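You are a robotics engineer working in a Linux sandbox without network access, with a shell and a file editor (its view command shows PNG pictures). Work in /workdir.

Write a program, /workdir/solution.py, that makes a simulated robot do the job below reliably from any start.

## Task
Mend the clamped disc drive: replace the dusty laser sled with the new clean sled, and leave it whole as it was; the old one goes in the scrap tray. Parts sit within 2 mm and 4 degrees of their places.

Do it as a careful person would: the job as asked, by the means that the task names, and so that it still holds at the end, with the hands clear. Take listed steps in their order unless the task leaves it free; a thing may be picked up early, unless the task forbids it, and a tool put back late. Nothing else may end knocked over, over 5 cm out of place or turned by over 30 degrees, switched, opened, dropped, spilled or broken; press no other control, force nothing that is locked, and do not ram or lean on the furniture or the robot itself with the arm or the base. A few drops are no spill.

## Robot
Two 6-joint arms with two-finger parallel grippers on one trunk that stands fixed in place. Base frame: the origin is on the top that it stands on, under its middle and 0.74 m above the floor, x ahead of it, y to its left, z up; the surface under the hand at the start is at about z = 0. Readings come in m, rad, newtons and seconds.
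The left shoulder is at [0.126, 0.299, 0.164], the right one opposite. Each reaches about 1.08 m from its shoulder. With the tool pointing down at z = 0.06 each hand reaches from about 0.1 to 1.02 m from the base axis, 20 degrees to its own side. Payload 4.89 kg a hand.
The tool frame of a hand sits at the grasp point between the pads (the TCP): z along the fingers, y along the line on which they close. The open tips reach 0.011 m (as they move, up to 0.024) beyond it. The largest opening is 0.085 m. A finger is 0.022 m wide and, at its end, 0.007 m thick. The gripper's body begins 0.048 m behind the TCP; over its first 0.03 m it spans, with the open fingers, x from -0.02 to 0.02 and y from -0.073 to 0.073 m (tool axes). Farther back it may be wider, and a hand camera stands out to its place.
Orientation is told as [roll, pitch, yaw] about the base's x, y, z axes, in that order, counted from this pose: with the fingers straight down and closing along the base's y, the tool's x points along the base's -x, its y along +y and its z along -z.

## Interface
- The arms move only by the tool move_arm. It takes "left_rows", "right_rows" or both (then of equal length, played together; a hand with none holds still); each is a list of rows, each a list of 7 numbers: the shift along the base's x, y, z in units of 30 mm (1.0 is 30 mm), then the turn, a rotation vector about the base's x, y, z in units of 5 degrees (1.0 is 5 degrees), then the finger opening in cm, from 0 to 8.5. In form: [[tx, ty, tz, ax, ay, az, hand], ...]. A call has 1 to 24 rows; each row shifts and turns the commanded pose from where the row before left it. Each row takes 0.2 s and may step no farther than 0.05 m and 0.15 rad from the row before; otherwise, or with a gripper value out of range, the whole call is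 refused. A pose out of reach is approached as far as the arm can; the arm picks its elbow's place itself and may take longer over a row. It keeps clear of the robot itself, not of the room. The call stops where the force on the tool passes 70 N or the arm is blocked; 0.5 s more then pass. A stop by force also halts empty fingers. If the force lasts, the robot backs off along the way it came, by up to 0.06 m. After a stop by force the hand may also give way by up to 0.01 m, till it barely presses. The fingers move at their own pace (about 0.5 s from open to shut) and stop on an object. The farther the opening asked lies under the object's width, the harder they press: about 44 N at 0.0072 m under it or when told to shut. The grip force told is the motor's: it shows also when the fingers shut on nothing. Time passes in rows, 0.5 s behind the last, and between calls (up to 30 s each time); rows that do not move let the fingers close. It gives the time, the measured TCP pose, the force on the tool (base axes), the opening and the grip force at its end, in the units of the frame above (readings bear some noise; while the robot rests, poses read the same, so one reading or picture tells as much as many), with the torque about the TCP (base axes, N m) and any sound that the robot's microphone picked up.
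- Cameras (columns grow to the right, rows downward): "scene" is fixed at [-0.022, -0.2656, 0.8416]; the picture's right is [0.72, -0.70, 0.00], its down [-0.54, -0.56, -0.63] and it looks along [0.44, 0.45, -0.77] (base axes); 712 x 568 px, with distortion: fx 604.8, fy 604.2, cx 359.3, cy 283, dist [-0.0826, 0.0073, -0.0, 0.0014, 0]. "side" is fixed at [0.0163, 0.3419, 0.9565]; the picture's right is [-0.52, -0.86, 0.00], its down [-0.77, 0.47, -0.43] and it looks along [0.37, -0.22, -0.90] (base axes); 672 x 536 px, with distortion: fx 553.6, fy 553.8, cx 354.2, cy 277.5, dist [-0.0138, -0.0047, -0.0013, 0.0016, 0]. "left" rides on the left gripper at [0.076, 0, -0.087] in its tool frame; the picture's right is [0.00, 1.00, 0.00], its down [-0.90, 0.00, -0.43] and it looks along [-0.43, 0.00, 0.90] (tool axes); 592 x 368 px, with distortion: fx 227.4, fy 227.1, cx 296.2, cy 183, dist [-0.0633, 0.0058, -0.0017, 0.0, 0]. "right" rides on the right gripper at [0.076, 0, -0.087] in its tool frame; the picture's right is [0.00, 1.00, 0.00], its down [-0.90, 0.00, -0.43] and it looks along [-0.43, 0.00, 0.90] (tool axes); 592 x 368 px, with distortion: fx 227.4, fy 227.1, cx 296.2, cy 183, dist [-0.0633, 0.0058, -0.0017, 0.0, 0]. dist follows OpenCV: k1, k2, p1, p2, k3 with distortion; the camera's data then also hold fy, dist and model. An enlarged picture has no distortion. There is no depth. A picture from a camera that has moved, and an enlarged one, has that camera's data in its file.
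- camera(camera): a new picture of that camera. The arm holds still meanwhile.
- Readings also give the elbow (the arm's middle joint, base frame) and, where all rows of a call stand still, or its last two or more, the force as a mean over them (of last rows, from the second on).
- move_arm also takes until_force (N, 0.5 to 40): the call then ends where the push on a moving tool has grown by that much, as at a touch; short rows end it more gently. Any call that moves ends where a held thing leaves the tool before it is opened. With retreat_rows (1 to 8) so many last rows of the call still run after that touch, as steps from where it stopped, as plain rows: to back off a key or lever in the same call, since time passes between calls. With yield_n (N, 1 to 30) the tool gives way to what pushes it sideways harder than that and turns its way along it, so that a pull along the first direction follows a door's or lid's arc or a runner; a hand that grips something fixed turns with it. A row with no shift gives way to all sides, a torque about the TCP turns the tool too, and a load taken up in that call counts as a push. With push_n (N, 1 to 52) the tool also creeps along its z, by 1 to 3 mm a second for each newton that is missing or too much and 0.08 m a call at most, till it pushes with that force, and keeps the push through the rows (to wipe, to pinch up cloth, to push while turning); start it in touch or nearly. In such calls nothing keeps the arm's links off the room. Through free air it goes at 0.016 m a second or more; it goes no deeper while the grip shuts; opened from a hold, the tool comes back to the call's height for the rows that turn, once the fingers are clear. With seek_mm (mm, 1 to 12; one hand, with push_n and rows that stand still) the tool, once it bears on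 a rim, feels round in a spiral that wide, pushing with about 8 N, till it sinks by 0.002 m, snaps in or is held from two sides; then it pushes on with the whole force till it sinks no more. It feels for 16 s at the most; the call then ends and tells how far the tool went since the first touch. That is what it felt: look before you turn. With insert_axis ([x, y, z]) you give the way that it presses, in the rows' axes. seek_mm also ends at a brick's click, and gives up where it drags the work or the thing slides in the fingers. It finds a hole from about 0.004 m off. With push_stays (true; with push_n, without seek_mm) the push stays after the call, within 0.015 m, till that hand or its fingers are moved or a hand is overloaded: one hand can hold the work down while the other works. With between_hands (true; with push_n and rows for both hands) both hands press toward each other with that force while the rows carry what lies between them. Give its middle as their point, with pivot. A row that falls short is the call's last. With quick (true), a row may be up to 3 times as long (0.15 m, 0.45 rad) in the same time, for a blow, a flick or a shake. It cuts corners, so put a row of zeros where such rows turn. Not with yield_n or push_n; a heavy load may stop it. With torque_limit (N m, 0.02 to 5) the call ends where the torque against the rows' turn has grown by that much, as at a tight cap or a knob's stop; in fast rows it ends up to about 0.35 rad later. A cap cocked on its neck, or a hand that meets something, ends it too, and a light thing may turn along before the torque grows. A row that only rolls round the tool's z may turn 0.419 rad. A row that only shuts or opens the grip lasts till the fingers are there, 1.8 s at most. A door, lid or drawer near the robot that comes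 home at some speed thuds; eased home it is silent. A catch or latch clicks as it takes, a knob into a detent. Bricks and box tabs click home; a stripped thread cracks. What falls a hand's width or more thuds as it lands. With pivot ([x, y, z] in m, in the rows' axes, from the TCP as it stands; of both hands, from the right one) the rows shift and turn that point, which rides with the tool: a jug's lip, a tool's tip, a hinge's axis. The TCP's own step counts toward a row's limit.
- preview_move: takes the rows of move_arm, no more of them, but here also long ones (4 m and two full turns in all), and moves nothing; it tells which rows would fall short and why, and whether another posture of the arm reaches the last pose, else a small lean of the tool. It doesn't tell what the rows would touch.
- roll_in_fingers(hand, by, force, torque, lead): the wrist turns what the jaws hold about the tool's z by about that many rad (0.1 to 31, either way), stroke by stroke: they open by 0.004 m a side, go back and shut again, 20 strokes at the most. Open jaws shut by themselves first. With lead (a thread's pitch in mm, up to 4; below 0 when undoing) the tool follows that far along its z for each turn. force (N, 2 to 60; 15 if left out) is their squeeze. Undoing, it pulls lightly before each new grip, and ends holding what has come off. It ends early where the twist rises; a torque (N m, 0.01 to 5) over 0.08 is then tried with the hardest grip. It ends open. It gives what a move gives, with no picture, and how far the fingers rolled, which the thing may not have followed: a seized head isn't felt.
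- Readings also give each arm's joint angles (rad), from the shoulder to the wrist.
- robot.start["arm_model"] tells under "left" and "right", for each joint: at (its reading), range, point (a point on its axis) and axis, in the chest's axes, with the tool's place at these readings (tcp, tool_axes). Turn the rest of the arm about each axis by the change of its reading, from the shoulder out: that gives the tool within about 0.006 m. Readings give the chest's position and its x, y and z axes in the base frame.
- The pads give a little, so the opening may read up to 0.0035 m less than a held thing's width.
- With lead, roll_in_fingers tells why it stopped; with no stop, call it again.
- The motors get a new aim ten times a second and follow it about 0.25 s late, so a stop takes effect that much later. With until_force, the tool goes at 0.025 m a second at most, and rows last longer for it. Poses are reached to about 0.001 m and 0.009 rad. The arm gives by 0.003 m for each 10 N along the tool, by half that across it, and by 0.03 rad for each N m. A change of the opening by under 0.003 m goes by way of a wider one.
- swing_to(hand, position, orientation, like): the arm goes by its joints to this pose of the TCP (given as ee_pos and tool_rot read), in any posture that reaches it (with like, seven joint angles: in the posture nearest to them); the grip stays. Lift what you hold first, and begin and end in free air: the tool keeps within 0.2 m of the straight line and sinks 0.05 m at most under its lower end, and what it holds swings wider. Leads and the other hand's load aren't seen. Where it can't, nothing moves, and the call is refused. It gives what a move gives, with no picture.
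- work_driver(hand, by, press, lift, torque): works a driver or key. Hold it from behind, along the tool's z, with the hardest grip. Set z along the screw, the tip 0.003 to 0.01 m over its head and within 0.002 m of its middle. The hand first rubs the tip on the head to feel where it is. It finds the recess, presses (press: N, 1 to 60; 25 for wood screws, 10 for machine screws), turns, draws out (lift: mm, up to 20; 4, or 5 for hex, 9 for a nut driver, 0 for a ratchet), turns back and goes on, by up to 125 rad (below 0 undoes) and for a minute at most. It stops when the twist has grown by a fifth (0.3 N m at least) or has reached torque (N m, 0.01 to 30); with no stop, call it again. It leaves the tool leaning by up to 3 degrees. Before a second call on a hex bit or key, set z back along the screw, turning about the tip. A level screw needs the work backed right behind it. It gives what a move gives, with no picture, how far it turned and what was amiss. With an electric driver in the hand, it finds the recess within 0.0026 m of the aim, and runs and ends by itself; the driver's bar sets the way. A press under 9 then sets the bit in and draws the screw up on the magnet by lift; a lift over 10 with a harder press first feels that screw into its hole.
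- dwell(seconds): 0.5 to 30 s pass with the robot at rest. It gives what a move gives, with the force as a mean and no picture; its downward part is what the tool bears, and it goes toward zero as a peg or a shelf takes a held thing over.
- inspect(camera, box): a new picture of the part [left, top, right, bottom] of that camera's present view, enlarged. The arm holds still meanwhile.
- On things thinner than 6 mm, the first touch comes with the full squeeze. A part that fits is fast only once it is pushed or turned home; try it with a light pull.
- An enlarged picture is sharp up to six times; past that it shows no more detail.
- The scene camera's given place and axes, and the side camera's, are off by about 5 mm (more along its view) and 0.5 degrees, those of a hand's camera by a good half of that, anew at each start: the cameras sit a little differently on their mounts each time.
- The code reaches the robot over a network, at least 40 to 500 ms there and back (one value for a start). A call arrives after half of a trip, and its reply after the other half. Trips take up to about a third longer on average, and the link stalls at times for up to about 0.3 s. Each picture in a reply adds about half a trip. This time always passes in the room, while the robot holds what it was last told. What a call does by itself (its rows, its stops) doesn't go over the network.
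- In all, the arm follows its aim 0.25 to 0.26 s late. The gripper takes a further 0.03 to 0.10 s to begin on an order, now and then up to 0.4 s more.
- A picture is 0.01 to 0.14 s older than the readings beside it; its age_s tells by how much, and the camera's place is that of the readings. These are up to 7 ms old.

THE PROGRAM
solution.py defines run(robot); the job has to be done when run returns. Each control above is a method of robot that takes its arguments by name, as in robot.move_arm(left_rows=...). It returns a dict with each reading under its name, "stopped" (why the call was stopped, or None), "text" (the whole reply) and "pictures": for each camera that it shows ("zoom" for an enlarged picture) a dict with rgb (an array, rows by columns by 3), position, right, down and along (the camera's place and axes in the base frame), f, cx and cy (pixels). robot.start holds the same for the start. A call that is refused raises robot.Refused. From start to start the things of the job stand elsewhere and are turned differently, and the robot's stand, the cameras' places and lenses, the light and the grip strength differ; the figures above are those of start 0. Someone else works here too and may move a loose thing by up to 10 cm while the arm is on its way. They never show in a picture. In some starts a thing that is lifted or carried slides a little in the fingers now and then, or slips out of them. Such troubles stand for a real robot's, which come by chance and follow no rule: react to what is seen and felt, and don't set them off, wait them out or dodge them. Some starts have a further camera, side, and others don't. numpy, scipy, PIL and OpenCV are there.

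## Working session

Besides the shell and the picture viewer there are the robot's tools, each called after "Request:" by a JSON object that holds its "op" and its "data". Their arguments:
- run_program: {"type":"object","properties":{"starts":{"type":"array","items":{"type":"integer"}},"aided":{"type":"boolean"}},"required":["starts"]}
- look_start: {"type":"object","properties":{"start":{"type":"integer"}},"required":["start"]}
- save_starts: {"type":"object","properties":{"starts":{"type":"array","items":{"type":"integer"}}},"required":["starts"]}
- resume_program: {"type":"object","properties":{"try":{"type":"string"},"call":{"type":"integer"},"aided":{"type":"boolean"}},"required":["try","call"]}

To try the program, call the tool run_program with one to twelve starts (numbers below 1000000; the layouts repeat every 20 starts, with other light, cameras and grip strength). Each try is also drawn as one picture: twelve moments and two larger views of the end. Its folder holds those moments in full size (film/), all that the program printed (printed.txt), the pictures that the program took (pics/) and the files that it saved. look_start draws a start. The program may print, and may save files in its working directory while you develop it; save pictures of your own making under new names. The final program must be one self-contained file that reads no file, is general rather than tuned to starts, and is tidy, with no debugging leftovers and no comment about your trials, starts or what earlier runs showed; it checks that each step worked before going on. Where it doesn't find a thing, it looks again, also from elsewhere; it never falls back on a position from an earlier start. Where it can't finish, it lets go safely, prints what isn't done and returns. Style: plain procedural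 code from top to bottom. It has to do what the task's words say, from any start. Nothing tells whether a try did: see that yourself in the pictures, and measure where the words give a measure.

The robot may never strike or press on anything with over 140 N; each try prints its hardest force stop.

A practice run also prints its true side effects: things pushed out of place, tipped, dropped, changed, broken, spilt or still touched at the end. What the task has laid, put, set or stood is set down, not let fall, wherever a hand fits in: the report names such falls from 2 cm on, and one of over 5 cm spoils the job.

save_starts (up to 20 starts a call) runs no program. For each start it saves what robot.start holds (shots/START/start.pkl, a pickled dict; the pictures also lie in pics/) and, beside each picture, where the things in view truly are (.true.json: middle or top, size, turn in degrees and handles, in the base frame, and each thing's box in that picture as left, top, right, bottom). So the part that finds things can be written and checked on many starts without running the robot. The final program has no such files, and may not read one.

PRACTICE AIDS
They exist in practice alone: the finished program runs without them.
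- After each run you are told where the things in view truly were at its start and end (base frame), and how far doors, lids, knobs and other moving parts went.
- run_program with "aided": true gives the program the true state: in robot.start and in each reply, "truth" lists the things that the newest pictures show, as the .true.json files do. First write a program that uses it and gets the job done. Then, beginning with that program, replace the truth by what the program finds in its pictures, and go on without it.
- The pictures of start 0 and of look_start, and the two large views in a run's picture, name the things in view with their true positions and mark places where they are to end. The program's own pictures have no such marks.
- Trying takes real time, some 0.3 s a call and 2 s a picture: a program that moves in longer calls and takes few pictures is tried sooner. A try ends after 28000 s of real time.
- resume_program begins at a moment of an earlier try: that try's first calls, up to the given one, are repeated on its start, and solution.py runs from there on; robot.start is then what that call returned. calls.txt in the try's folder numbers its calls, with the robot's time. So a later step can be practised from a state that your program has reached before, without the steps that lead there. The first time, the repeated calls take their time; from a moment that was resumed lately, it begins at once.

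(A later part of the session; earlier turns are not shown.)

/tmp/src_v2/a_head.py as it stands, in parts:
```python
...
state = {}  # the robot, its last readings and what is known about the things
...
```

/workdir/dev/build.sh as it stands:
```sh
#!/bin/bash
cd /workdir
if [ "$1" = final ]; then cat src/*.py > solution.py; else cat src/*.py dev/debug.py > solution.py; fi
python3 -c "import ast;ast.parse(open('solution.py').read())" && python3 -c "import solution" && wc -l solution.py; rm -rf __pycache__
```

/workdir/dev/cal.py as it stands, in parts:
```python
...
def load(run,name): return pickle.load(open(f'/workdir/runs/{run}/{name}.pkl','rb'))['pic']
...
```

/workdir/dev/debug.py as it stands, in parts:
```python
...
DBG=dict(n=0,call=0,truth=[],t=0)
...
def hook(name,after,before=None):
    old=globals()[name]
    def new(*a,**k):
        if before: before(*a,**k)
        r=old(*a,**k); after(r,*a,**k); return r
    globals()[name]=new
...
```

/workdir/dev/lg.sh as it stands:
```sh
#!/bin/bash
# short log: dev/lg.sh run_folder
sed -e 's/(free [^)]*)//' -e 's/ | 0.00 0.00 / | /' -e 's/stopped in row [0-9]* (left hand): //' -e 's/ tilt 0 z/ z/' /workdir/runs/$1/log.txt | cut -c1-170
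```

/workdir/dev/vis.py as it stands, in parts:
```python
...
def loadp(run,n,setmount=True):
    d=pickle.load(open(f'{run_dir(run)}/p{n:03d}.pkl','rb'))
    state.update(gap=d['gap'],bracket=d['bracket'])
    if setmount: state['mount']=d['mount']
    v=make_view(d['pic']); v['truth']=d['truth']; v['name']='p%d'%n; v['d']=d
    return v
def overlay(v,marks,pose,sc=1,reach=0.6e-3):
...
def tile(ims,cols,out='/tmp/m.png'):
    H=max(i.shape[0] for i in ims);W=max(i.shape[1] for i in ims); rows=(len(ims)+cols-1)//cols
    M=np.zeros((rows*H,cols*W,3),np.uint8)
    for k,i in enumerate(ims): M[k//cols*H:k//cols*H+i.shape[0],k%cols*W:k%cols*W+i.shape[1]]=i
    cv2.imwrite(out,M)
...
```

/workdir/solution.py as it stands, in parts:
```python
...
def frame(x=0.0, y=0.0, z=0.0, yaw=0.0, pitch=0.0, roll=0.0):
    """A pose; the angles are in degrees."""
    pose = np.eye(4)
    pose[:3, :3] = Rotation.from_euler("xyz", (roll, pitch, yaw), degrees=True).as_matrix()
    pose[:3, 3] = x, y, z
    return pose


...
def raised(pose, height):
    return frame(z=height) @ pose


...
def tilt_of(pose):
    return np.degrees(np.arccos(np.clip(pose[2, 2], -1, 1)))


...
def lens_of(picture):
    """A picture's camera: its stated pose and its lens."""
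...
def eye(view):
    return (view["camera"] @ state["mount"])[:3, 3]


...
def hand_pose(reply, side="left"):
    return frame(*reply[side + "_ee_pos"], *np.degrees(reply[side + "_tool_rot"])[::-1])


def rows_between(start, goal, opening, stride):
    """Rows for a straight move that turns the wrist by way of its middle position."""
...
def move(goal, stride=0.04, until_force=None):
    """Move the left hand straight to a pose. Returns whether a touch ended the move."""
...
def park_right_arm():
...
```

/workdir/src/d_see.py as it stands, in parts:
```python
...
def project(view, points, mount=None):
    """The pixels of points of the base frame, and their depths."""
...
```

```bash
cd /workdir && for r in 11 13 15 17; do dev/lg.sh 017_start$r | grep -E "picked|window|set down|sits" | sed -e 's/TRUE.*//' | cut -c1-110 | tr '\n' ';' | sed -e 's/;  set down/ SD/g' -e 's/ | [-0-9. ]*;/;/g' | tr ';' '\n'; echo; done | head -80; dev/lg.sh 017_start15 | sed -n '/PLAN clean sled/,/sits/p'
```

```text
  picked p33 gap 0.042 lacking -0.3 q 1.00 SD True miss -0.80 -0.17 0.01
  picked p40 gap 0.0029 lacking -0.0 q 0.99 SD True miss 0.12 -0.15 0.30
  picked p47 gap 0.0519 lacking 0.0 q 1.00 SD True miss 0.15 -0.06 0.46
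  picked p56 gap 0.0421 lacking -0.0 q 1.00 SD True miss -0.05 0.26 1.23
  picked p65 gap 0.0421 lacking -0.0 q 1.00 SD True miss -0.53 -0.34 0.67
The clean sled sits 0.8 mm and 0.1 degrees from its place.
  picked p72 gap 0.052 lacking -0.0 q 0.98 SD True miss -0.45 0.07 0.10
  window p77 True -0.66 0.09 0.00 | -0.11 q 1.00   
The deck plate sits 0.4 mm and 0.2 degrees from its place.
  picked p80 gap 0.0027 lacking 0.0 q 1.00 SD True miss 0.71 0.58 -0.02
The lid sits 0.2 mm and 0.0 degrees from its place.

  picked p33 gap 0.0025 lacking 0.0 q 0.98 SD True miss -0.16 0.16 0.34
  picked p40 gap 0.0521 lacking -0.0 q 0.92 SD True miss -0.16 -0.82 0.21
  picked p49 gap 0.0421 lacking -0.2 q 1.00 SD True miss 0.32 0.06 0.03
  picked p58 gap 0.0419 lacking -0.1 q 1.00 SD True miss 0.40 -0.17 1.59
The clean sled sits 0.3 mm and 0.2 degrees from its place.
  picked p65 gap 0.052 lacking 0.0 q 0.98 SD True miss -0.36 0.07 0.31
  window p70 True 0.44 -0.10 0.00 | -0.19 q 1.00   
The deck plate sits 0.7 mm and 0.5 degrees from its place.
  picked p73 gap 0.0026 lacking 0.0 q 0.99 SD True miss -0.93 0.00 0.14
The lid sits 0.1 mm and 0.2 degrees from its place.

  picked p33 gap 0.0419 lacking -0.0 q 1.00 SD True miss 0.37 -0.10 0.56
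  picked p40 gap 0.0026 lacking -0.0 q 0.99 SD True miss 0.09 0.74 0.96
  picked p47 gap 0.0522 lacking -0.0 q 0.99 SD True miss 0.90 0.46 0.82
  picked p56 gap 0.0421 lacking -0.4 q 1.00 SD True miss -0.10 0.09 -0.19
  picked p65 gap 0.042 lacking 0.0 q 1.00 SD True miss 0.14 -0.21 -0.02
The clean sled sits 0.4 mm and 0.2 degrees from its place.
  picked p72 gap 0.052 lacking 0.0 q 0.94 SD True miss 0.31 0.38 0.21
  window p77 True 0.39 0.38 0.00 | -0.10 q 1.00   
The deck plate sits 0.7 mm and 0.1 degrees from its place.
  picked p80 gap 0.0027 lacking -0.2 q 0.99 SD True miss -0.27 -1.08 0.35
The lid sits 0.3 mm and 0.1 degrees from its place.

  picked p33 gap 0.0421 lacking -0.4 q 1.00 SD True miss -0.01 -0.22 0.24
  picked p40 gap 0.0026 lacking 0.0 q 0.98
  picked p46 gap 0.0027 lacking -0.0 q 0.99
  picked p52 gap 0.052 lacking -0.1 q 1.00 SD True miss -0.50 -1.18 0.55
  picked p61 gap 0.042 lacking -0.7 q 1.00 SD True miss 0.14 -0.49 2.00
  picked p70 gap 0.0419 lacking -0.0 q 1.00 SD True miss 0.43 -0.46 -0.01
The clean sled sits 0.9 mm and 0.3 degrees from its place.
  picked p79 gap 0.0522 lacking 0.0 q 0.87 SD True miss -0.24 0.11 0.29
  window p84 True 0.45 -0.65 0.00 | 0.19 q 1.00   
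The deck plate sits 0.3 mm and 0.1 degrees from its place.
  picked p87 gap 0.0028 lacking 0.0 q 0.96 SD True miss -0.63 0.81 0.20
The lid sits 0.4 mm and 0.2 degrees from its place.

PLAN clean sled t 64.5 #62 pv 2 grip 0.00 0.00 18.10 | 0.00 54 to 300.73 -139.05 17.70 | 0.00 0.00 -0.19
    #79 [0.3482, -0.1447, 0.0231] F [-0.4, 1.1, 0.5] gap 0.0547 [] TOUCH
  picked p33 gap 0.0419 lacking -0.0 q 1.00
  in hand p34 change 0.52 0.49 0.95 | 1.91 -0.15 -0.96 q 1.00 0.28 0.26 0.14   TRUE [0.301, -0.139] yaw -1.0 tilt 2 z [0.067, 0.075]
  in hand p35 change -0.02 0.00 0.01 | 0.01 0.08 0.00 q 1.00 1.00 0.13 0.00   TRUE [0.301, -0.14] yaw 0.0 z [0.022, 0.029]
    #112 [0.3007, -0.1402, 0.0351] F [-0.2, 0.7, -0.2] gap 0.0419 [] TOUCH
  set down True miss 0.37 -0.10 0.56 | 0.08 -0.11 0.16
  measure clean sled p37 300.99 -138.57 17.19 | 0.08  q 1.00 1.00 J0.76 J0.76   TRUE [0.301, -0.14] yaw 0.0 z [0.013, 0.019]
  measure lid p39 355.09 172.99 35.57 | -0.20  q 0.99 0.99 J0.79 J0.79   TRUE [0.356, 0.172] yaw 0.0 z [0.031, 0.054]
PLAN lid t 140.4 #133 pv 2 grip 3.50 0.00 27.36 | 90.00 22 to 421.09 -179.45 17.30 | 0.00 0.00 -0.19
    #153 [0.3592, 0.1727, 0.0606] F [-0.9, 0.5, 1.3] gap 0.0223 [] TOUCH
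    #163 [0.3587, 0.1724, 0.0717] F [0.0, 0.0, -0.8] gap 0.0026 ['heard: pop'] 
  picked p40 gap 0.0026 lacking -0.0 q 0.99
  in hand p41 change -0.34 -0.67 0.19 | -0.12 0.05 -0.25 q 1.00 1.00 0.38 0.30   TRUE [0.421, -0.18] yaw 0.0 z [0.055, 0.08]
  in hand p42 change 0.01 0.02 0.02 | -0.06 -0.00 0.02 q 1.00 1.00 0.36 0.38   TRUE [0.422, -0.179] yaw 0.0 z [0.023, 0.046]
    #179 [0.4255, -0.179, 0.0448] F [0.3, 0.3, 0.7] gap 0.0026 [] TOUCH
  set down True miss 0.09 0.74 0.96 | -0.13 0.22 -0.02
  measure lid p44 421.47 -177.46 17.47 | -0.14  q 0.98 0.99 J0.99 J0.99   TRUE [0.422, -0.179] yaw 0.0 z [0.013, 0.036]
  measure deck plate p46 334.69 173.19 31.35 | -0.47  q 1.00 1.00 J0.80 J0.79   TRUE [0.335, 0.172] yaw 0.0 z [0.025, 0.033]
PLAN deck plate t 214.2 #200 pv 2 grip 0.00 0.00 15.20 | 0.00 64 to 465.06 335.62 17.49 | 0.00 0.00 -0.32
    #214 [0.3356, 0.1727, 0.0431] F [-0.1, 0.1, 1.0] gap 0.0644 [] TOUCH
  picked p47 gap 0.0522 lacking -0.0 q 0.99
  in hand p48 change 0.58 0.61 0.53 | -0.48 0.02 -0.54 q 0.71 0.71 0.24 0.36   TRUE [0.466, 0.335] yaw 0.0 z [0.052, 0.06]
  in hand p49 change -0.05 0.01 0.08 | -0.10 0.04 -0.02 q 0.76 0.76 0.38 0.37   TRUE [0.464, 0.336] yaw 0.0 tilt 1 z [0.018, 0.027]
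    #241 [0.4645, 0.335, 0.0326] F [0.7, -0.3, 0.5] gap 0.0522 [] TOUCH
  set down True miss 0.90 0.46 0.82 | 0.05 -0.05 -0.25
  measure deck plate p51 465.59 336.33 18.46 | -0.56  q 0.99 1.00 J1.00 J1.00   TRUE [0.466, 0.335] yaw 0.0 z [0.011, 0.019]
  measure dusty sled p53 319.06 172.83 29.86 | -0.26  q 1.00 1.00 J1.00 J1.00   TRUE [0.319, 0.172] yaw 0.0 z [0.025, 0.031]
  measure scrap tray p55 319.45 345.83 24.49 | -0.24  q 1.00 1.00 1.00 J1.00 J1.00   TRUE [0.32, 0.345] yaw 0.0 z [0.0, 0.025]
PLAN dusty sled t 282.6 #266 pv 2 grip 0.00 0.00 18.10 | 0.00 54 to 319.45 345.83 9.29 | 0.00 0.00 -0.26
    #285 [0.3188, 0.1727, 0.0457] F [0.2, 0.0, 0.9] gap 0.054 [] TOUCH
  picked p56 gap 0.0421 lacking -0.4 q 1.00
  in hand p57 change -1.57 0.50 0.68 | 1.83 0.02 0.22 q 1.00 1.00 0.15 0.14   TRUE [0.319, 0.346] yaw 0.0 tilt 2 z [0.048, 0.056]
  in hand p58 change 0.03 -0.01 -0.04 | -0.00 0.11 -0.01 q 1.00 1.00 0.09 0.22   TRUE [0.32, 0.344] yaw 0.0 z [0.014, 0.021]
    #318 [0.3209, 0.3459, 0.027] F [0.0, -0.5, 1.2] gap 0.0421 [] TOUCH
  set down True miss -0.10 0.09 -0.19 | -0.07 0.14 -0.04
  measure dusty sled p60 319.43 346.44 8.92 | -0.43  q 1.00 1.00 J0.77 J0.77   TRUE [0.32, 0.345] yaw 0.0 z [0.004, 0.01]
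  measure scrap tray p62 319.70 345.64 24.26 | -0.22  q 1.00 1.00 1.00 J1.00 J1.00   TRUE [0.32, 0.345] yaw 0.0 z [0.0, 0.025]
  measure clean sled p64 301.35 -138.83 17.95 | 0.08  q 1.00 1.00 J1.00 J1.00   TRUE [0.301, -0.14] yaw 0.0 z [0.013, 0.019]
PLAN clean sled t 361.4 #337 pv 2 grip 0.00 0.00 18.10 | 0.00 54 to 318.95 173.00 30.10 | 0.00 0.00 -0.23
  picked p65 gap 0.042 lacking 0.0 q 1.00
  in hand p66 change 0.34 0.49 -0.07 | 1.26 -0.36 -0.21 q 1.00 1.00 0.11 0.11   TRUE [0.319, 0.174] yaw 0.0 tilt 1 z [0.048, 0.056]
  in hand p67 change -0.06 0.02 0.07 | 0.04 0.06 -0.00 q 1.00 1.00 0.25 0.31   TRUE [0.319, 0.173] yaw 0.0 z [0.035, 0.041]
    #387 [0.3186, 0.172, 0.0482] F [1.0, -0.6, 0.5] gap 0.042 [] TOUCH
  set down True miss 0.14 -0.21 -0.02 | -0.01 -0.02 -0.09
  measure clean sled p69 319.29 173.19 30.03 | -0.41  q 1.00 1.00 J0.97 J0.97   TRUE [0.319, 0.172] yaw 0.0 z [0.025, 0.031]
The clean sled sits 0.4 mm and 0.2 degrees from its place.
```

```bash
cd /workdir && sed -n 222,250p runs/017_start15/calls.txt | cut -c1-260
```

```text
222 239.8 s move_arm
223 240.9 s move_arm
224 242.4 s move_arm
225 243.6 s move_arm
226 246.2 s move_arm
227 247.2 s move_arm
228 247.2 s inspect
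229 249.6 s move_arm
230 249.7 s inspect
231 251.0 s move_arm
232 252.0 s move_arm
233 253.0 s move_arm
234 253.9 s move_arm
235 254.9 s move_arm
236 255.9 s move_arm
237 256.8 s move_arm
238 257.8 s move_arm
239 259.2 s move_arm
240 260.1 s move_arm
241 261.5 s move_arm
242 262.4 s move_arm
243 263.4 s move_arm
244 264.4 s move_arm
245 265.4 s move_arm
246 266.3 s move_arm
247 267.3 s move_arm
248 268.3 s move_arm
249 269.4 s move_arm
250 270.4 s move_arm
```

```bash
cd /workdir && cat >> dev/debug.py <<'EOF'
_settle=settle
def settle(goal,stride=0.04):
    DBG['trace']=[]; DBG['goal']=goal
    try: _settle(goal,stride)
    finally: print('      settle',' '.join('[%.1f %.1f %.1f]'%tuple(m) for m in DBG.pop('trace')))
def _mv(r,*a,**k):
    if 'trace' in DBG: DBG['trace'].append((state['hand']-DBG['goal'])[:3,3]*1e3)
hook('move',_mv)
EOF
sed -i 's/^DROP,MAXDROPS=.*/DROP,MAXDROPS=0.55,8/' dev/debug.py; sed -i 's#^sed -e#grep -v "^      settle" /workdir/runs/$1/log.txt | sed -e#; s# /workdir/runs/$1/log.txt | cut# | cut#' dev/lg.sh; cat dev/lg.sh; dev/build.sh
```

```text
#!/bin/bash
# short log: dev/lg.sh run_folder
grep -v "^      settle" /workdir/runs/$1/log.txt | sed -e 's/(free [^)]*)//' -e 's/ | 0.00 0.00 / | /' -e 's/stopped in row [0-9]* (left hand): //' -e 's/ tilt 0 z/ z/' | cut -c1-170
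1009 solution.py
```

Request:
{"op": "run_program", "data": {"starts": [11,1,2,5,8,14], "aided": true}}

```text
start 11: the program ran to its end; ended at 344 s after 173 calls; force stops 0; side effects: none; picture: runs/018_start11/film.png
truly, at the start (base frame, m): clean sled middle [0.341, -0.119, 0.006], turned -120.0 degrees; taped drive lid middle [0.356, 0.222, 0.043], turned -90.0 degrees; drv scrap top [0.32, 0.395, 0.004], turned -90.0 degrees; leaflet middle [0.608, 0.024, 0.133], turned -87.0 degrees; scrap tray middle [0.32, 0.395, 0.013], turned -90.0 degrees
truly, at the end (base frame, m): clean sled middle [0.346, -0.094, 0.015], turned -61.0 degrees; taped drive lid middle [0.356, 0.222, 0.043], turned -90.0 degrees; drv scrap top [0.32, 0.395, 0.004], turned -90.0 degrees; scrap tray middle [0.32, 0.395, 0.013], turned -90.0 degrees; fan motor middle [0.44, -0.494, 0.041], turned -90.0 degrees; heater coil middle [0.43, -0.595, 0.031], turned -90.0 degrees; lint filter middle [0.325, -0.56, 0.041], turned -90.0 degrees; intake grille middle [0.325, -0.51, 0.041], turned -90.0 degrees; nozzle grille middle [0.315, -0.61, 0.03], turned -90.0 degrees; leaflet middle [0.623, -0.83, 0.133], turned -90.0 degrees
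clean sled: it slipped out of the fingers
Stopped: the clean sled is nowhere to be seen. Not done: take off the lid; take out the deck plate; scrap the dusty sled; fit the clean sled; put back the deck plate; shut the lid.
 FAILED
END t 343.9 calls 173 pics 82 cpu 132

start 1: the program ran to its end; ended at 1083 s after 864 calls; force stops 0; side effects: none; picture: runs/018_start1/film.png
truly, at the start (base frame, m): clean sled middle [0.301, -0.122, 0.006], turned -91.0 degrees; taped drive lid middle [0.356, 0.222, 0.043], turned -90.0 degrees; drv scrap top [0.32, 0.395, 0.004], turned -90.0 degrees; leaflet middle [0.616, 0.116, 0.133], turned -87.0 degrees; scrap tray middle [0.32, 0.395, 0.013], turned -90.0 degrees
truly, at the end (base frame, m): clean sled middle [0.319, 0.222, 0.028], turned -90.0 degrees; deck plate middle [0.335, 0.223, 0.029], turned -90.0 degrees; taped drive lid middle [0.356, 0.222, 0.043], turned -90.0 degrees; dusty laser sled middle [0.32, 0.396, 0.007], turned -90.0 degrees; drv scrap top [0.32, 0.396, 0.004], turned -90.0 degrees; scrap tray middle [0.32, 0.396, 0.013], turned -90.0 degrees; fan motor middle [0.44, -0.494, 0.041], turned -90.0 degrees; heater coil middle [0.43, -0.595, 0.031], turned -90.0 degrees; lint filter middle [0.325, -0.56, 0.041], turned -90.0 degrees; intake grille middle [0.325, -0.51, 0.041], turned -90.0 degrees; nozzle grille middle [0.315, -0.61, 0.03], turned -90.0 degrees; leaflet middle [0.623, -0.83, 0.133], turned -90.0 degrees
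lid: it slipped out of the fingers
lid: it slipped out of the fingers
dusty sled: it slipped out of the fingers
dusty sled: it slipped out of the fingers
clean sled: it slipped out of the fingers
lid: it slipped out of the fingers
lid: it slipped out of the fingers
0.1/0.1 1.1/0.1 1.2/0.1 0.1/0.2 MENDED
END t 1083.2 calls 864 pics 135 cpu 81

start 2: the program ran to its end; ended at 1257 s after 1131 calls; force stops 0; side effects: none; picture: runs/018_start2/film.png
truly, at the start (base frame, m): clean sled middle [0.337, -0.106, 0.006], turned -92.0 degrees; taped drive lid middle [0.356, 0.222, 0.043], turned -90.0 degrees; drv scrap top [0.32, 0.395, 0.004], turned -90.0 degrees; leaflet middle [0.624, 0.122, 0.133], turned -91.0 degrees; scrap tray middle [0.32, 0.395, 0.013], turned -90.0 degrees
truly, at the end (base frame, m): clean sled middle [0.319, 0.222, 0.028], turned -90.0 degrees; deck plate middle [0.335, 0.222, 0.029], turned -90.0 degrees; taped drive lid middle [0.356, 0.222, 0.043], turned -90.0 degrees; dusty laser sled middle [0.319, 0.395, 0.007], turned -178.0 degrees; drv scrap top [0.32, 0.395, 0.004], turned -90.0 degrees; scrap tray middle [0.32, 0.395, 0.013], turned -90.0 degrees; fan motor middle [0.44, -0.494, 0.041], turned -90.0 degrees; heater coil middle [0.43, -0.595, 0.031], turned -90.0 degrees; lint filter middle [0.325, -0.56, 0.041], turned -90.0 degrees; intake grille middle [0.325, -0.51, 0.041], turned -90.0 degrees; nozzle grille middle [0.315, -0.61, 0.03], turned -90.0 degrees; leaflet middle [0.624, -0.83, 0.133], turned -90.0 degrees
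lid: it slipped out of the fingers
lid: it slipped out of the fingers
lid: it slipped out of the fingers
lid: it slipped out of the fingers
dusty sled: it slipped out of the fingers
deck plate: it slipped out of the fingers
deck plate: the fingers met something on the way down
deck plate: it slipped out of the fingers
deck plate: it slipped out of the fingers
deck plate: it slipped out of the fingers
0.4/0.2 0.7/0.3 0.4/0.2 0.6/0.1 0.4/0.0 MENDED
END t 1257.0 calls 1131 pics 159 cpu 106

start 5: the program ran to its end; ended at 1522 s after 1044 calls; force stops 0; side effects: none; picture: runs/018_start5/film.png
truly, at the start (base frame, m): clean sled middle [0.316, -0.042, 0.006], turned -71.0 degrees; taped drive lid middle [0.356, 0.322, 0.043], turned -90.0 degrees; drv scrap top [0.32, 0.495, 0.004], turned -90.0 degrees; leaflet middle [0.625, 0.215, 0.133], turned -90.0 degrees; scrap tray middle [0.32, 0.495, 0.013], turned -90.0 degrees
truly, at the end (base frame, m): clean sled middle [0.32, 0.321, 0.028], turned -90.0 degrees; deck plate middle [0.335, 0.321, 0.029], turned -89.0 degrees; taped drive lid middle [0.356, 0.322, 0.043], turned -90.0 degrees; dusty laser sled middle [0.321, 0.494, 0.007], turned -90.0 degrees; drv scrap top [0.321, 0.495, 0.004], turned -90.0 degrees; scrap tray middle [0.321, 0.495, 0.013], turned -90.0 degrees; heater coil middle [0.43, -0.495, 0.031], turned -90.0 degrees; lint filter middle [0.325, -0.46, 0.041], turned -90.0 degrees; fan motor middle [0.44, -0.394, 0.041], turned -90.0 degrees; nozzle grille middle [0.315, -0.51, 0.03], turned -90.0 degrees; leaflet middle [0.623, -0.73, 0.133], turned -90.0 degrees; intake grille middle [0.325, -0.41, 0.041], turned -90.0 degrees
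clean sled: it is no longer where it was
clean sled: it slipped out of the fingers
Moving the lid: the lid is in the way of the clean sled.
lid: it slipped out of the fingers
lid: it slipped out of the fingers
clean sled: it slipped out of the fingers
lid: it slipped out of the fingers
lid: it slipped out of the fingers
lid: it slipped out of the fingers
lid: it slipped out of the fingers
0.1/0.2 1.0/0.0 1.0/0.5 0.7/0.5 0.2/0.0 MENDED
END t 1521.7 calls 1044 pics 159 cpu 74

start 8: the program ran to its end; ended at 730 s after 545 calls; force stops 0; side effects: none; picture: runs/018_start8/film.png
truly, at the start (base frame, m): clean sled middle [0.25, 0.06, 0.016], turned -90.0 degrees; taped drive lid middle [0.306, 0.372, 0.043], turned -90.0 degrees; drv scrap top [0.303, 0.198, 0.004], turned 67.0 degrees; leaflet middle [0.558, 0.246, 0.133], turned -84.0 degrees; scrap tray middle [0.303, 0.198, 0.013], turned 67.0 degrees
truly, at the end (base frame, m): clean sled middle [0.25, 0.06, 0.016], turned -90.0 degrees; deck plate middle [0.415, 0.534, 0.015], turned -90.0 degrees; taped drive lid middle [0.371, 0.019, 0.025], turned -90.0 degrees; dusty laser sled middle [0.295, 0.238, 0.016], turned -17.0 degrees; drv scrap top [0.303, 0.198, 0.004], turned 67.0 degrees; fan motor middle [0.39, -0.344, 0.041], turned -90.0 degrees; intake grille middle [0.275, -0.36, 0.041], turned -90.0 degrees; leaflet middle [0.573, -0.68, 0.133], turned -90.0 degrees; heater coil middle [0.38, -0.445, 0.031], turned -90.0 degrees; lint filter middle [0.275, -0.41, 0.041], turned -90.0 degrees; nozzle grille middle [0.265, -0.46, 0.03], turned -90.0 degrees; scrap tray middle [0.303, 0.198, 0.013], turned 67.0 degrees
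lid: it slipped out of the fingers
lid: it slipped out of the fingers
lid: it slipped out of the fingers
lid: it slipped out of the fingers
lid: it slipped out of the fingers
dusty sled: it slipped out of the fingers
Stopped: the dusty sled is nowhere to be seen. Not done: scrap the dusty sled; fit the clean sled; put back the deck plate; shut the lid.
 FAILED
END t 729.6 calls 545 pics 133 cpu 154

start 14: the program ran to its end; ended at 679 s after 408 calls; force stops 0; side effects: none; picture: runs/018_start14/film.png
truly, at the start (base frame, m): clean sled middle [0.339, -0.01, 0.006], turned -84.0 degrees; taped drive lid middle [0.356, 0.322, 0.043], turned -90.0 degrees; drv scrap top [0.32, 0.495, 0.004], turned -90.0 degrees; leaflet middle [0.59, 0.181, 0.133], turned -81.0 degrees; scrap tray middle [0.32, 0.495, 0.013], turned -90.0 degrees
truly, at the end (base frame, m): clean sled middle [0.339, -0.01, 0.006], turned -84.0 degrees; deck plate middle [0.465, 0.485, 0.015], turned -90.0 degrees; taped drive lid middle [0.42, -0.03, 0.025], turned -90.0 degrees; dusty laser sled middle [0.313, 0.419, 0.01], turned 66.0 degrees; drv scrap top [0.32, 0.495, 0.004], turned -90.0 degrees; heater coil middle [0.43, -0.495, 0.031], turned -90.0 degrees; fan motor middle [0.44, -0.394, 0.041], turned -90.0 degrees; intake grille middle [0.325, -0.41, 0.041], turned -90.0 degrees; lint filter middle [0.325, -0.46, 0.041], turned -90.0 degrees; nozzle grille middle [0.315, -0.51, 0.03], turned -90.0 degrees; leaflet middle [0.624, -0.73, 0.133], turned -90.0 degrees; leaflet middle [0.59, 0.181, 0.133], turned -81.0 degrees
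lid: it slipped out of the fingers
dusty sled: it slipped out of the fingers
dusty sled: it slipped out of the fingers
Stopped: the dusty sled is nowhere to be seen. Not done: scrap the dusty sled; fit the clean sled; put back the deck plate; shut the lid.
 FAILED
END t 678.9 calls 408 pics 116 cpu 161
```

```bash
cd /workdir && for r in 11 1 2 5 8 14; do echo == $r; dev/lg.sh 018_start$r | grep -A1 "slipped out" | grep measure | sed -e 's/  q .*TRUE/ TRUE/' | cut -c1-140; done; grep -h "^      settle" runs/018_start1/log.txt | sed -n 1,22p
```

```text
== 11
  measure clean sled p34 FAILED TRUE [0.346, -0.094] yaw 29.0 tilt 90 z [0.003, 0.027]
== 1
  measure lid p34 FAILED TRUE [0.381, 0.111] yaw 5.0 tilt 16 z [0.0, 0.059]
  measure lid p41 423.73 -131.52 17.50 | 0.65 TRUE [0.424, -0.131] yaw 1.0 z [0.013, 0.036]
  measure dusty sled p54 FAILED TRUE [0.328, 0.325] yaw 0.0 tilt 25 z [-0.003, 0.021]
  measure dusty sled p63 FAILED TRUE [0.33, 0.332] yaw 0.0 tilt 40 z [-0.002, 0.029]
  measure clean sled p88 FAILED TRUE [0.282, -0.094] yaw 1.0 tilt 29 z [0.002, 0.02]
  measure lid p109 FAILED TRUE [0.364, 0.176] yaw 0.0 tilt 3 z [0.028, 0.059]
  measure lid p116 410.40 -73.45 16.03 | -9.98 -0.17 -0.51 TRUE [0.41, -0.072] yaw 0.0 tilt 10 z [0.0, 0.046]
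== 2
  measure lid p34 FAILED TRUE [0.366, 0.133] yaw -1.0 tilt 20 z [0.0, 0.067]
  measure lid p41 FAILED TRUE [0.383, 0.054] yaw -1.0 z [0.0, 0.023]
  measure lid p48 381.64 53.10 3.72 | -0.60 TRUE [0.382, 0.054] yaw -1.0 z [0.0, 0.023]
  measure lid p51 FAILED TRUE [0.412, -0.092] yaw 2.0 tilt 4 z [0.009, 0.041]
  measure dusty sled p73 FAILED TRUE [0.309, 0.324] yaw -88.0 tilt 24 z [0.0, 0.015]
  measure deck plate p97 FAILED TRUE [0.413, 0.304] yaw -15.0 tilt 45 z [0.0, 0.043]
  measure deck plate p119 420.99 321.67 11.87 | -6.34 -0.17 11.89 TRUE [0.421, 0.321] yaw 12.0 tilt 6 z [0.003, 0.016]
  measure deck plate p121 FAILED TRUE [0.443, 0.312] yaw -34.0 tilt 7 z [0.0, 0.018]
  measure deck plate p128 449.90 311.69 12.36 | -0.89 8.97 -42.29 TRUE [0.45, 0.312] yaw -42.0 tilt 9 z [0.0, 0.02]
== 5
  measure clean sled p61 314.07 54.60 6.69 | -9.77 -1.57 -11.21 TRUE [0.314, 0.053] yaw -12.0 tilt 10 z [-0.001, 0.012]
  measure lid p65 FAILED TRUE [0.385, 0.164] yaw 0.0 z [0.0, 0.023]
  measure lid p71 FAILED TRUE [0.378, 0.192] yaw -2.0 tilt 16 z [0.0, 0.058]
  measure clean sled p84 FAILED TRUE [0.305, 0.068] yaw -12.0 z [0.0, 0.006]
  measure lid p98 396.83 103.52 5.61 | -1.24 -0.16 0.46 TRUE [0.397, 0.103] yaw 0.0 tilt 1 z [0.0, 0.026]
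  measure lid p122 FAILED TRUE [0.381, 0.214] yaw 4.0 tilt 17 z [0.0, 0.06]
  measure lid p129 FAILED TRUE [0.391, 0.142] yaw 3.0 z [0.0, 0.023]
  measure lid p136 FAILED TRUE [0.399, 0.093] yaw 3.0 tilt 1 z [0.0, 0.026]
== 8
  measure lid p36 FAILED TRUE [0.335, 0.209] yaw 1.0 tilt 3 z [0.017, 0.05]
  measure lid p42 FAILED TRUE [0.344, 0.131] yaw 1.0 tilt 13 z [0.004, 0.061]
  measure lid p48 FAILED TRUE [0.356, 0.088] yaw 0.0 tilt 3 z [0.018, 0.048]
  measure lid p54 FAILED TRUE [0.355, 0.083] yaw -1.0 tilt 3 z [0.018, 0.048]
  measure lid p61 FAILED TRUE [0.361, 0.064] yaw -1.0 tilt 3 z [0.018, 0.048]
  measure dusty sled p83 FAILED TRUE [0.295, 0.238] yaw 73.0 tilt 90 z [0.004, 0.028]
== 14
  measure lid p33 FAILED TRUE [0.356, 0.322] yaw 0.0 z [0.032, 0.055]
  measure dusty sled p55 FAILED TRUE [0.322, 0.364] yaw -6.0 tilt 16 z [0.023, 0.041]
  measure dusty sled p63 FAILED TRUE [0.313, 0.419] yaw 156.0 tilt 163 z [0.0, 0.02]
      settle [0.6 0.1 -0.5] [-0.3 -0.7 0.4] [-0.4 0.6 -0.7] [0.4 0.2 0.2] [0.4 0.1 -0.9] [-0.2 0.5 -0.2] [-0.6 -0.3 -0.2]
      settle [0.4 -0.1 -0.5] [0.5 -0.2 0.8] [-0.0 0.4 -0.0] [-0.0 0.4 -0.0] [-0.0 0.4 -0.0] [-0.8 -0.5 -0.3] [0.7 -0.5 -0.0]
      settle [-0.3 0.3 -0.3] [-0.2 0.3 -0.3] [-0.1 0.2 0.6] [0.1 0.5 0.1] [0.9 -0.3 0.2] [-0.2 -0.2 0.1]
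      settle [0.2 0.2 -0.2]
      settle [0.1 -0.5 -0.1] [1.0 0.5 -0.2] [-0.5 0.2 -0.3] [0.2 -0.5 0.6] [0.2 -0.5 0.6] [0.4 0.6 0.5] [0.1 0.5 -0.7]
      settle [-0.3 -0.4 -0.2] [-0.3 -0.4 -0.3] [0.4 0.3 -0.3] [-0.5 1.1 -0.4] [-0.2 -0.6 0.8] [1.5 -0.4 0.7] [-0.1 -0.5 -0.2]
      settle [0.2 -0.6 0.1] [0.2 -0.6 0.1] [0.4 0.3 0.3] [0.4 0.3 0.3] [-0.5 -0.4 -1.1] [0.1 0.3 0.7] [0.2 0.3 -0.5]
      settle [-0.3 -0.0 0.4] [0.8 0.2 -0.2] [0.2 -0.8 -0.3] [0.1 0.2 -0.4] [0.1 0.2 -0.4] [0.1 0.3 0.5] [0.1 0.3 0.5]
      settle [-0.0 -0.1 0.2]
      settle [0.1 -0.9 0.2] [0.5 0.4 0.1] [0.4 0.4 -0.0] [-0.2 -0.3 0.1]
      settle [-0.3 -0.2 -0.8] [-0.2 -0.2 0.4] [-0.3 -0.2 0.4] [0.5 0.4 0.5] [-0.4 -0.3 0.2] [-0.4 -0.2 0.2] [-0.4 -0.2 0.2]
      settle [-0.2 -0.4 0.3] [-0.1 -0.4 0.2] [-0.1 -0.4 0.2] [0.9 0.1 0.2] [-0.3 0.0 0.1]
      settle [-0.3 -0.9 0.7] [0.2 -0.4 0.5] [-0.4 0.4 -0.6] [0.3 -0.3 -0.7] [0.3 -0.3 -0.7] [-0.2 0.3 0.6] [0.5 -0.2 0.3]
      settle [-0.1 0.1 0.1]
      settle [0.1 0.3 -0.9] [1.0 -0.4 0.6] [0.2 0.2 -0.6] [-0.3 -0.1 -0.1]
      settle [0.2 -0.0 -0.5] [0.2 -0.1 -0.4] [0.2 -0.1 -0.4] [0.4 -0.1 0.8] [-0.5 0.5 0.5] [-0.5 0.7 -0.4] [0.6 -0.0 0.7]
      settle [-0.3 0.3 0.0] [-0.0 -0.1 0.5] [0.1 -0.1 0.5] [-0.0 -0.1 -0.5] [-0.0 -0.1 -0.5] [-0.0 -0.1 0.5] [-0.0 -0.1 0.5]
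      settle [-0.0 -0.2 0.0]
      settle [0.7 -0.6 -0.3] [0.7 -0.6 -0.3] [0.6 0.8 0.8] [0.1 0.3 0.8] [-0.4 -0.2 -0.6] [-0.4 -0.2 -0.6] [0.3 0.6 0.6]
      settle [0.4 -0.8 -0.4] [-0.2 0.3 0.6] [-0.2 0.3 0.6] [-0.4 0.3 -0.5] [-0.4 0.3 -0.5] [0.0 0.2 0.3] [0.0 0.2 0.5]
      settle [-0.3 0.4 0.0] [0.3 -0.2 -0.1] [-0.3 -0.7 -0.1] [-0.2 -0.0 0.5] [0.5 0.8 0.6] [-0.4 -0.0 -0.7] [-0.4 -0.0 -0.7]
      settle [-0.3 0.7 -0.1] [0.6 0.0 -0.2] [0.6 0.0 -0.2] [0.6 0.0 -0.2] [-0.3 0.6 -0.1] [-0.3 -0.2 -0.4] [-0.3 -0.3 -0.4]
```

```bash
cd /workdir && dev/lg.sh 018_start11 | sed -n '/slipped/,$p' | head -14 | cut -c1-150;  dev/lg.sh 018_start8 | sed -n '/dusty sled: it slipped/,$p' | head -12| cut -c1-150; dev/lg.sh 018_start14 | sed -n '/p63/,$p' | head -12| cut -c1-150; python - <<'EOF'
exec(open('/workdir/dev/vis.py').read())
ims=[]
for run,ns in (('018_start11',(34,)),('018_start8',(83,)),('018_start14',(63,))):
    for n in ns: ims.append(overlay(loadp('/workdir/runs/'+run,n),None,None))
tile(ims,2)
EOF
```

```text
clean sled: it slipped out of the fingers
  measure clean sled p34 FAILED  q    TRUE [0.346, -0.094] yaw 29.0 tilt 90 z [0.003, 0.027]
  sight clean sled p35 None q 
  sight clean sled p36 None q 
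  sight clean sled p37 None q 
  leaning clean sled p38 348.77 -89.98 2.08 | 20.45 21.24 49.54 q 0.66 0.59   TRUE [0.346, -0.094] yaw 29.0 tilt 90 z [0.003, 0.027]
  measure clean sled p39 FAILED  q    TRUE [0.346, -0.094] yaw 29.0 tilt 90 z [0.003, 0.027]
  leaning clean sled p40 None q    TRUE [0.346, -0.094] yaw 29.0 tilt 90 z [0.003, 0.027]
  leaning clean sled p41 357.89 -86.26 37.53 | -17.16 -1.70 36.92 q 0.39 0.49 0.47 0.42 0.47 0.45 0.70 0.59 0.64 0.61   TRUE [0.346, -0.094] yaw 29.0 
  measure clean sled p42 FAILED  q    TRUE [0.346, -0.094] yaw 29.0 tilt 90 z [0.003, 0.027]
  leaning clean sled p43 None q    TRUE [0.346, -0.094] yaw 29.0 tilt 90 z [0.003, 0.027]
  leaning clean sled p44 None q 0.51 0.43 0.48 0.32 0.46   TRUE [0.346, -0.094] yaw 29.0 tilt 90 z [0.003, 0.027]
  sight clean sled p45 None q 
  sight clean sled p48 350.54 227.17 40.67 | 12.42 -5.29 176.88 q 0.43 0.45 0.51 0.64 0.43
dusty sled: it slipped out of the fingers
  measure dusty sled p83 FAILED  q    TRUE [0.295, 0.238] yaw 73.0 tilt 90 z [0.004, 0.028]
  sight dusty sled p85 None q 1.00
  sight dusty sled p88 None q 1.00 0.51 0.45 0.55
  sight dusty sled p89 None q 
  leaning dusty sled p90 None q 0.51 0.31 0.29 0.53 0.47 0.30 0.39 0.34 0.42 0.41 0.30 0.30   TRUE [0.295, 0.238] yaw 73.0 tilt 90 z [0.004, 0.028]
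  leaning dusty sled p91 None q 0.43 0.26 0.25 0.26 0.52 0.49 0.43 0.52 0.34 0.40 0.45 0.41   TRUE [0.295, 0.238] yaw 73.0 tilt 90 z [0.004, 0.028]
  leaning dusty sled p92 None q 0.37 0.51 0.40 0.49 0.46 0.47 0.49 0.30 0.53 0.41 0.39 0.47   TRUE [0.295, 0.238] yaw 73.0 tilt 90 z [0.004, 0.028]
  leaning dusty sled p93 None q 0.38 0.31 0.51 0.48 0.48 0.46 0.49 0.52 0.30 0.42 0.48 0.43   TRUE [0.295, 0.238] yaw 73.0 tilt 90 z [0.004, 0.028]
  leaning dusty sled p94 None q 0.29 0.32 0.43 0.30 0.35 0.33 0.36 0.30 0.36 0.34 0.34 0.34   TRUE [0.295, 0.238] yaw 73.0 tilt 90 z [0.004, 0.028]
  sight dusty sled p96 None q 1.00
  sight dusty sled p97 None q 
  measure dusty sled p63 FAILED  q    TRUE [0.313, 0.419] yaw 156.0 tilt 163 z [0.0, 0.02]
  sight dusty sled p64 None q 
  sight dusty sled p65 None q 
  sight dusty sled p66 None q 
  leaning dusty sled p67 None q 0.39 0.36 0.46   TRUE [0.313, 0.419] yaw 156.0 tilt 163 z [0.0, 0.02]
  leaning dusty sled p68 None q 0.46 0.49 0.46 0.50 0.50 0.51 0.47 0.43 0.39 0.49 0.39 0.41   TRUE [0.313, 0.419] yaw 156.0 tilt 163 z [0.0, 0.02]
  leaning dusty sled p69 360.99 458.86 69.67 | 19.50 -48.16 -99.59 q 0.36 0.47 0.61 0.57 0.47 0.45 0.49 0.49 0.58 0.61 0.47 0.47   TRUE [0.313, 0.419]
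  measure dusty sled p70 FAILED  q    TRUE [0.313, 0.419] yaw 156.0 tilt 163 z [0.0, 0.02]
  leaning dusty sled p71 None q 0.29 0.30 0.27 0.44 0.29 0.38 0.28 0.29 0.29 0.30 0.28 0.36   TRUE [0.313, 0.419] yaw 156.0 tilt 163 z [0.0, 0.02]
  leaning dusty sled p72 None q 0.34 0.30 0.26 0.39 0.33 0.51 0.48 0.36 0.29 0.22 0.42 0.26   TRUE [0.313, 0.419] yaw 156.0 tilt 163 z [0.0, 0.02]
  sight dusty sled p73 None q 
  sight dusty sled p77 None q 1.00 0.45 0.42 0.49 0.43 0.53 0.51
```

View /tmp/m.png

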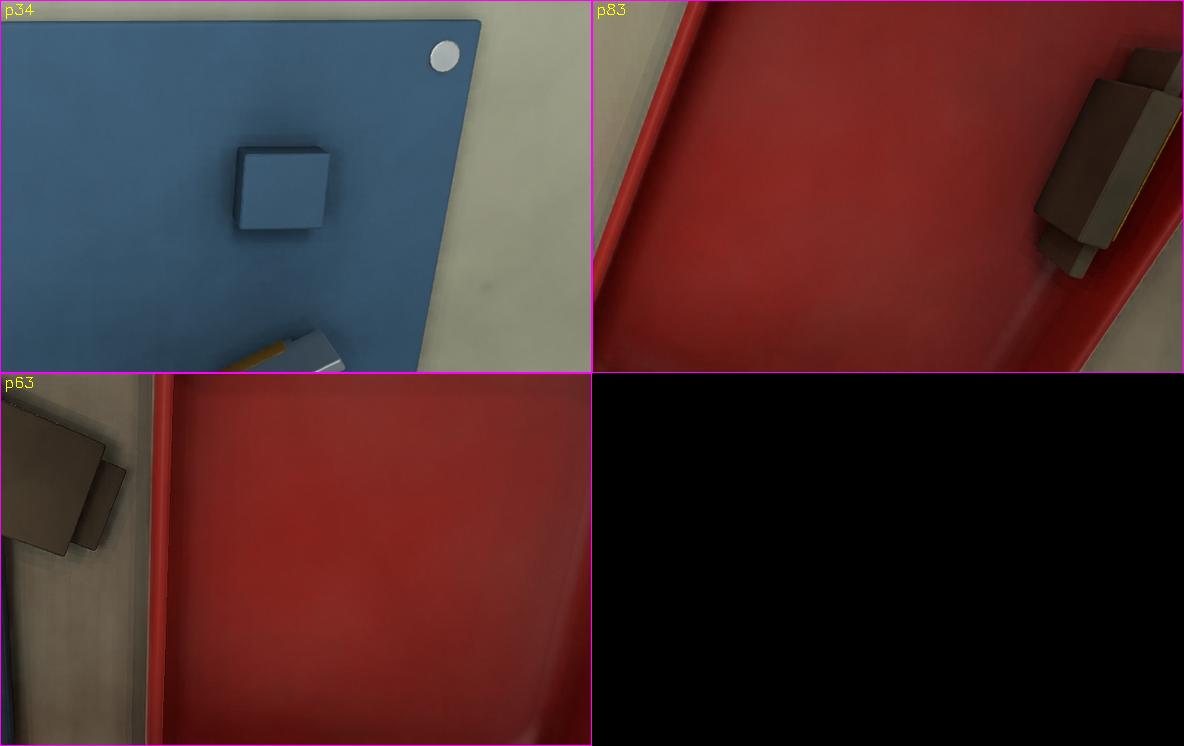

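```bash
cd /workdir && python - <<'EOF'
exec(open('/workdir/dev/vis.py').read())
ims=[]
for run,ns,c in (('018_start11',(38,39,40,41,42,43),(.346,-.094,.015)),('018_start8',(90,91,92),(.295,.238,.016)),('018_start14',(67,68,71),(.313,.419,.01))):
    for n in ns:
        v=loadp('/workdir/runs/'+run,n)
        p,d=project(v,np.array([c])); s=0.04*v['f']/d[0]
        M=np.float32([[150/s,0,150-p[0,0]*150/s],[0,150/s,150-p[0,1]*150/s]])
        im=cv2.warpAffine(np.uint8(v['rgb'][:,:,::-1]),M,(300,300),flags=cv2.INTER_CUBIC); cv2.putText(im,v['name'],(4,14),0,0.5,(0,255,255),1); ims.append(im)
tile(ims,4)
EOF
```

```text
(no output)
```

View /tmp/m.png

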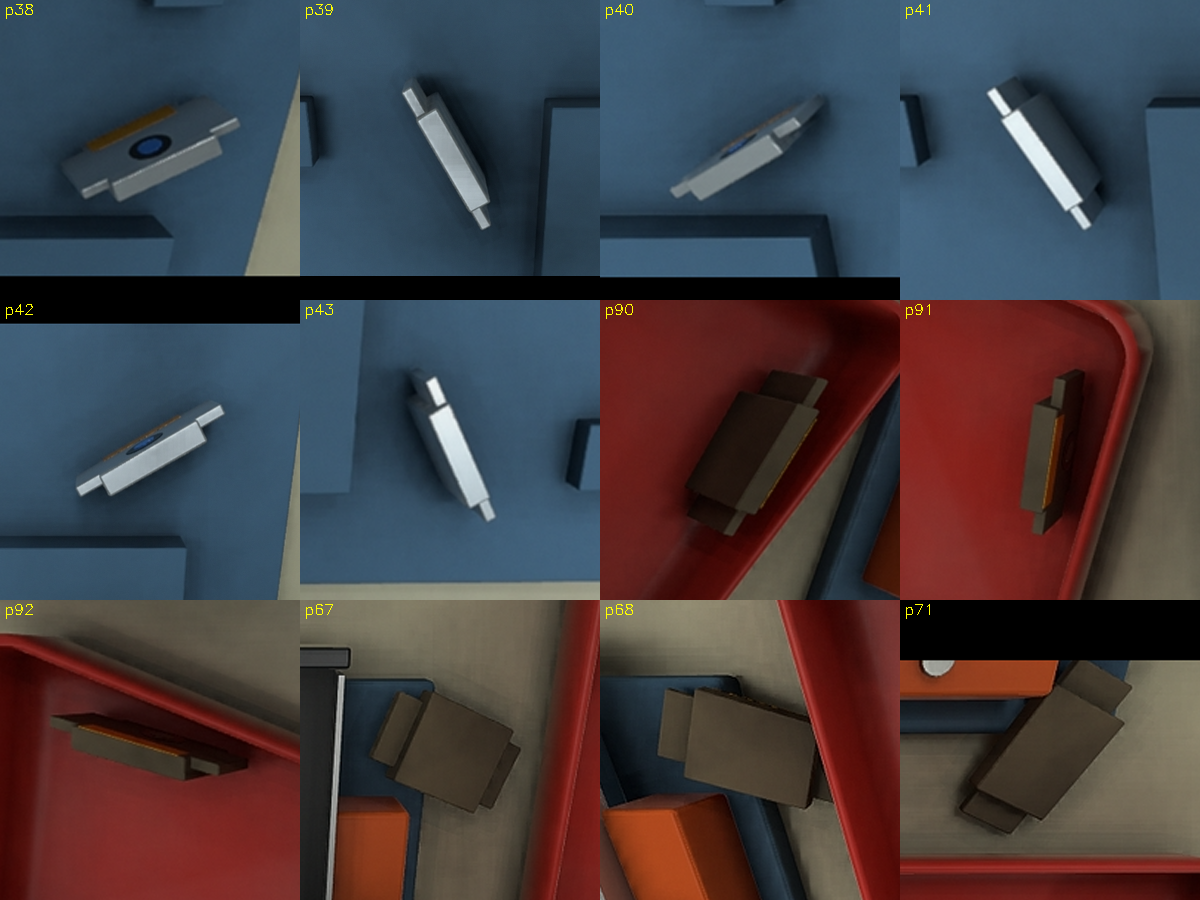

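```bash
cd /workdir && ls runs/018_start8/film | head -20; cat > /tmp/sol_cam.py <<'EOF'
EOF
cp solution.py /tmp/sol_keep.py; cat src/*.py > solution.py; cat >> solution.py <<'EOF'

def run(robot):
    hand, lens = hand_pose(robot.start), lens_of(robot.start["pictures"]["left"])
    state.update(robot=robot, hand=hand, gap=robot.start["left_finger_gap"], opening=0.05, width=0.0, hang=0.025,
                 borne=False, failed=[], heard=[], latched=False, lens=lens, bracket=inv(hand) @ lens["camera"],
                 mount=np.eye(4), table=0.0, poses={})
    park_right_arm()
    move(frame(0.33,0.3,0.3))
    for x,y in ((0.25,0.06),(0.30,-0.14),(0.30,-0.09),(0.3,0.0),(0.465,0.335),(0.465,0.485),(0.415,0.534)):
        for yaw in (-90,0,90):
            ok=[]
            for p in (-45,-30,30,45,60,70):
                g=frame(x,y,0.03,yaw,p)
                rows = rows_between(state["hand"], g, state["opening"], 1.0)
                t=robot.preview_move(left_rows=rows[:24])["text"]
                ok.append('%d%s'%(p,'x' if 'fall short' in t else ''))
            print(x,y,yaw,' '.join(ok))
    # probe the camera's depth below the TCP over bare table
    move(frame(0.33,0.0,0.2))
    for yaw,p in ((0,-45),(0,-60),(90,60),(90,75),(-90,60)):
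        g=frame(0.36,0.0,0.15,yaw,p) if yaw else frame(0.40,0.02,0.15,0,p)
        g=frame(0.36,0.62,0.15,yaw,p) if False else g
        try:
            move(g); t=move(raised(g,-0.15),0.005,until_force=3)
        except Mishap as e: print(e); t=None
        print(yaw,p,t,np.round(state['hand'][:3,3],4), round(tilt_of(state['hand']),1))
        robot.camera(camera='scene')
        move(raised(state['hand'],0.13))
EOF
python - <<'EOF'
import json,glob
for s in (5,8,14,16,19):
    seen={}
    for f in glob.glob(f'/workdir/shots/{s}/pics/*.true.json'):
        d=json.load(open(f))
        for t in (d if isinstance(d,list) else d.get('things',d.get('truth',[]))): seen[t['name']]=t
    print(s,[(k,v.get('centre',v.get('top'))) for k,v in seen.items()][:4])
EOF
```

```text
00_0s.png
01_37s.png
02_62s.png
03_99s.png
04_140s.png
05_175s.png
06_244s.png
07_301s.png
08_414s.png
09_571s.png
10_644s.png
11_730s.png
5 [('clean sled', [0.316, -0.042, 0.006]), ('taped drive lid', [0.356, 0.322, 0.043]), ('drv scrap', [0.32, 0.495, 0.004]), ('leaflet', [0.625, 0.215, 0.133])]
8 [('clean sled', [0.25, 0.06, 0.016]), ('taped drive lid', [0.306, 0.372, 0.043]), ('drv scrap', [0.303, 0.198, 0.004]), ('leaflet', [0.558, 0.246, 0.133])]
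14 [('clean sled', [0.339, -0.01, 0.006]), ('taped drive lid', [0.356, 0.322, 0.043]), ('drv scrap', [0.32, 0.495, 0.004]), ('leaflet', [0.59, 0.181, 0.133])]
16 [('clean sled', [0.335, -0.031, 0.006]), ('taped drive lid', [0.356, 0.322, 0.043]), ('drv scrap', [0.32, 0.495, 0.004]), ('leaflet', [0.614, 0.22, 0.133])]
19 [('clean sled', [0.347, -0.075, 0.006]), ('taped drive lid', [0.356, 0.272, 0.043]), ('drv scrap', [0.32, 0.445, 0.004]), ('leaflet', [0.6, 0.169, 0.133])]
```

```bash
cd /workdir && python - <<'EOF'
s=open('solution.py').read()
a=s.index("    # probe the camera's depth")
s=s[:a]+'''    move(frame(0.38,0.52,0.2))
    for yaw,p in ((-90,-45),(-90,-60),(90,60),(90,75)):
        g=frame(0.38,0.52,0.15,yaw,p)
        try:
            move(g); t=move(raised(g,-0.15),0.005,until_force=3)
        except Mishap as e: print(e); t=None
        print(yaw,p,t,np.round(state['hand'][:3,3],4), round(tilt_of(state['hand']),1))
        robot.camera(camera='scene')
        move(raised(state['hand'],0.13))
'''
open('solution.py','w').write(s)
EOF
```

```text
(no output)
```

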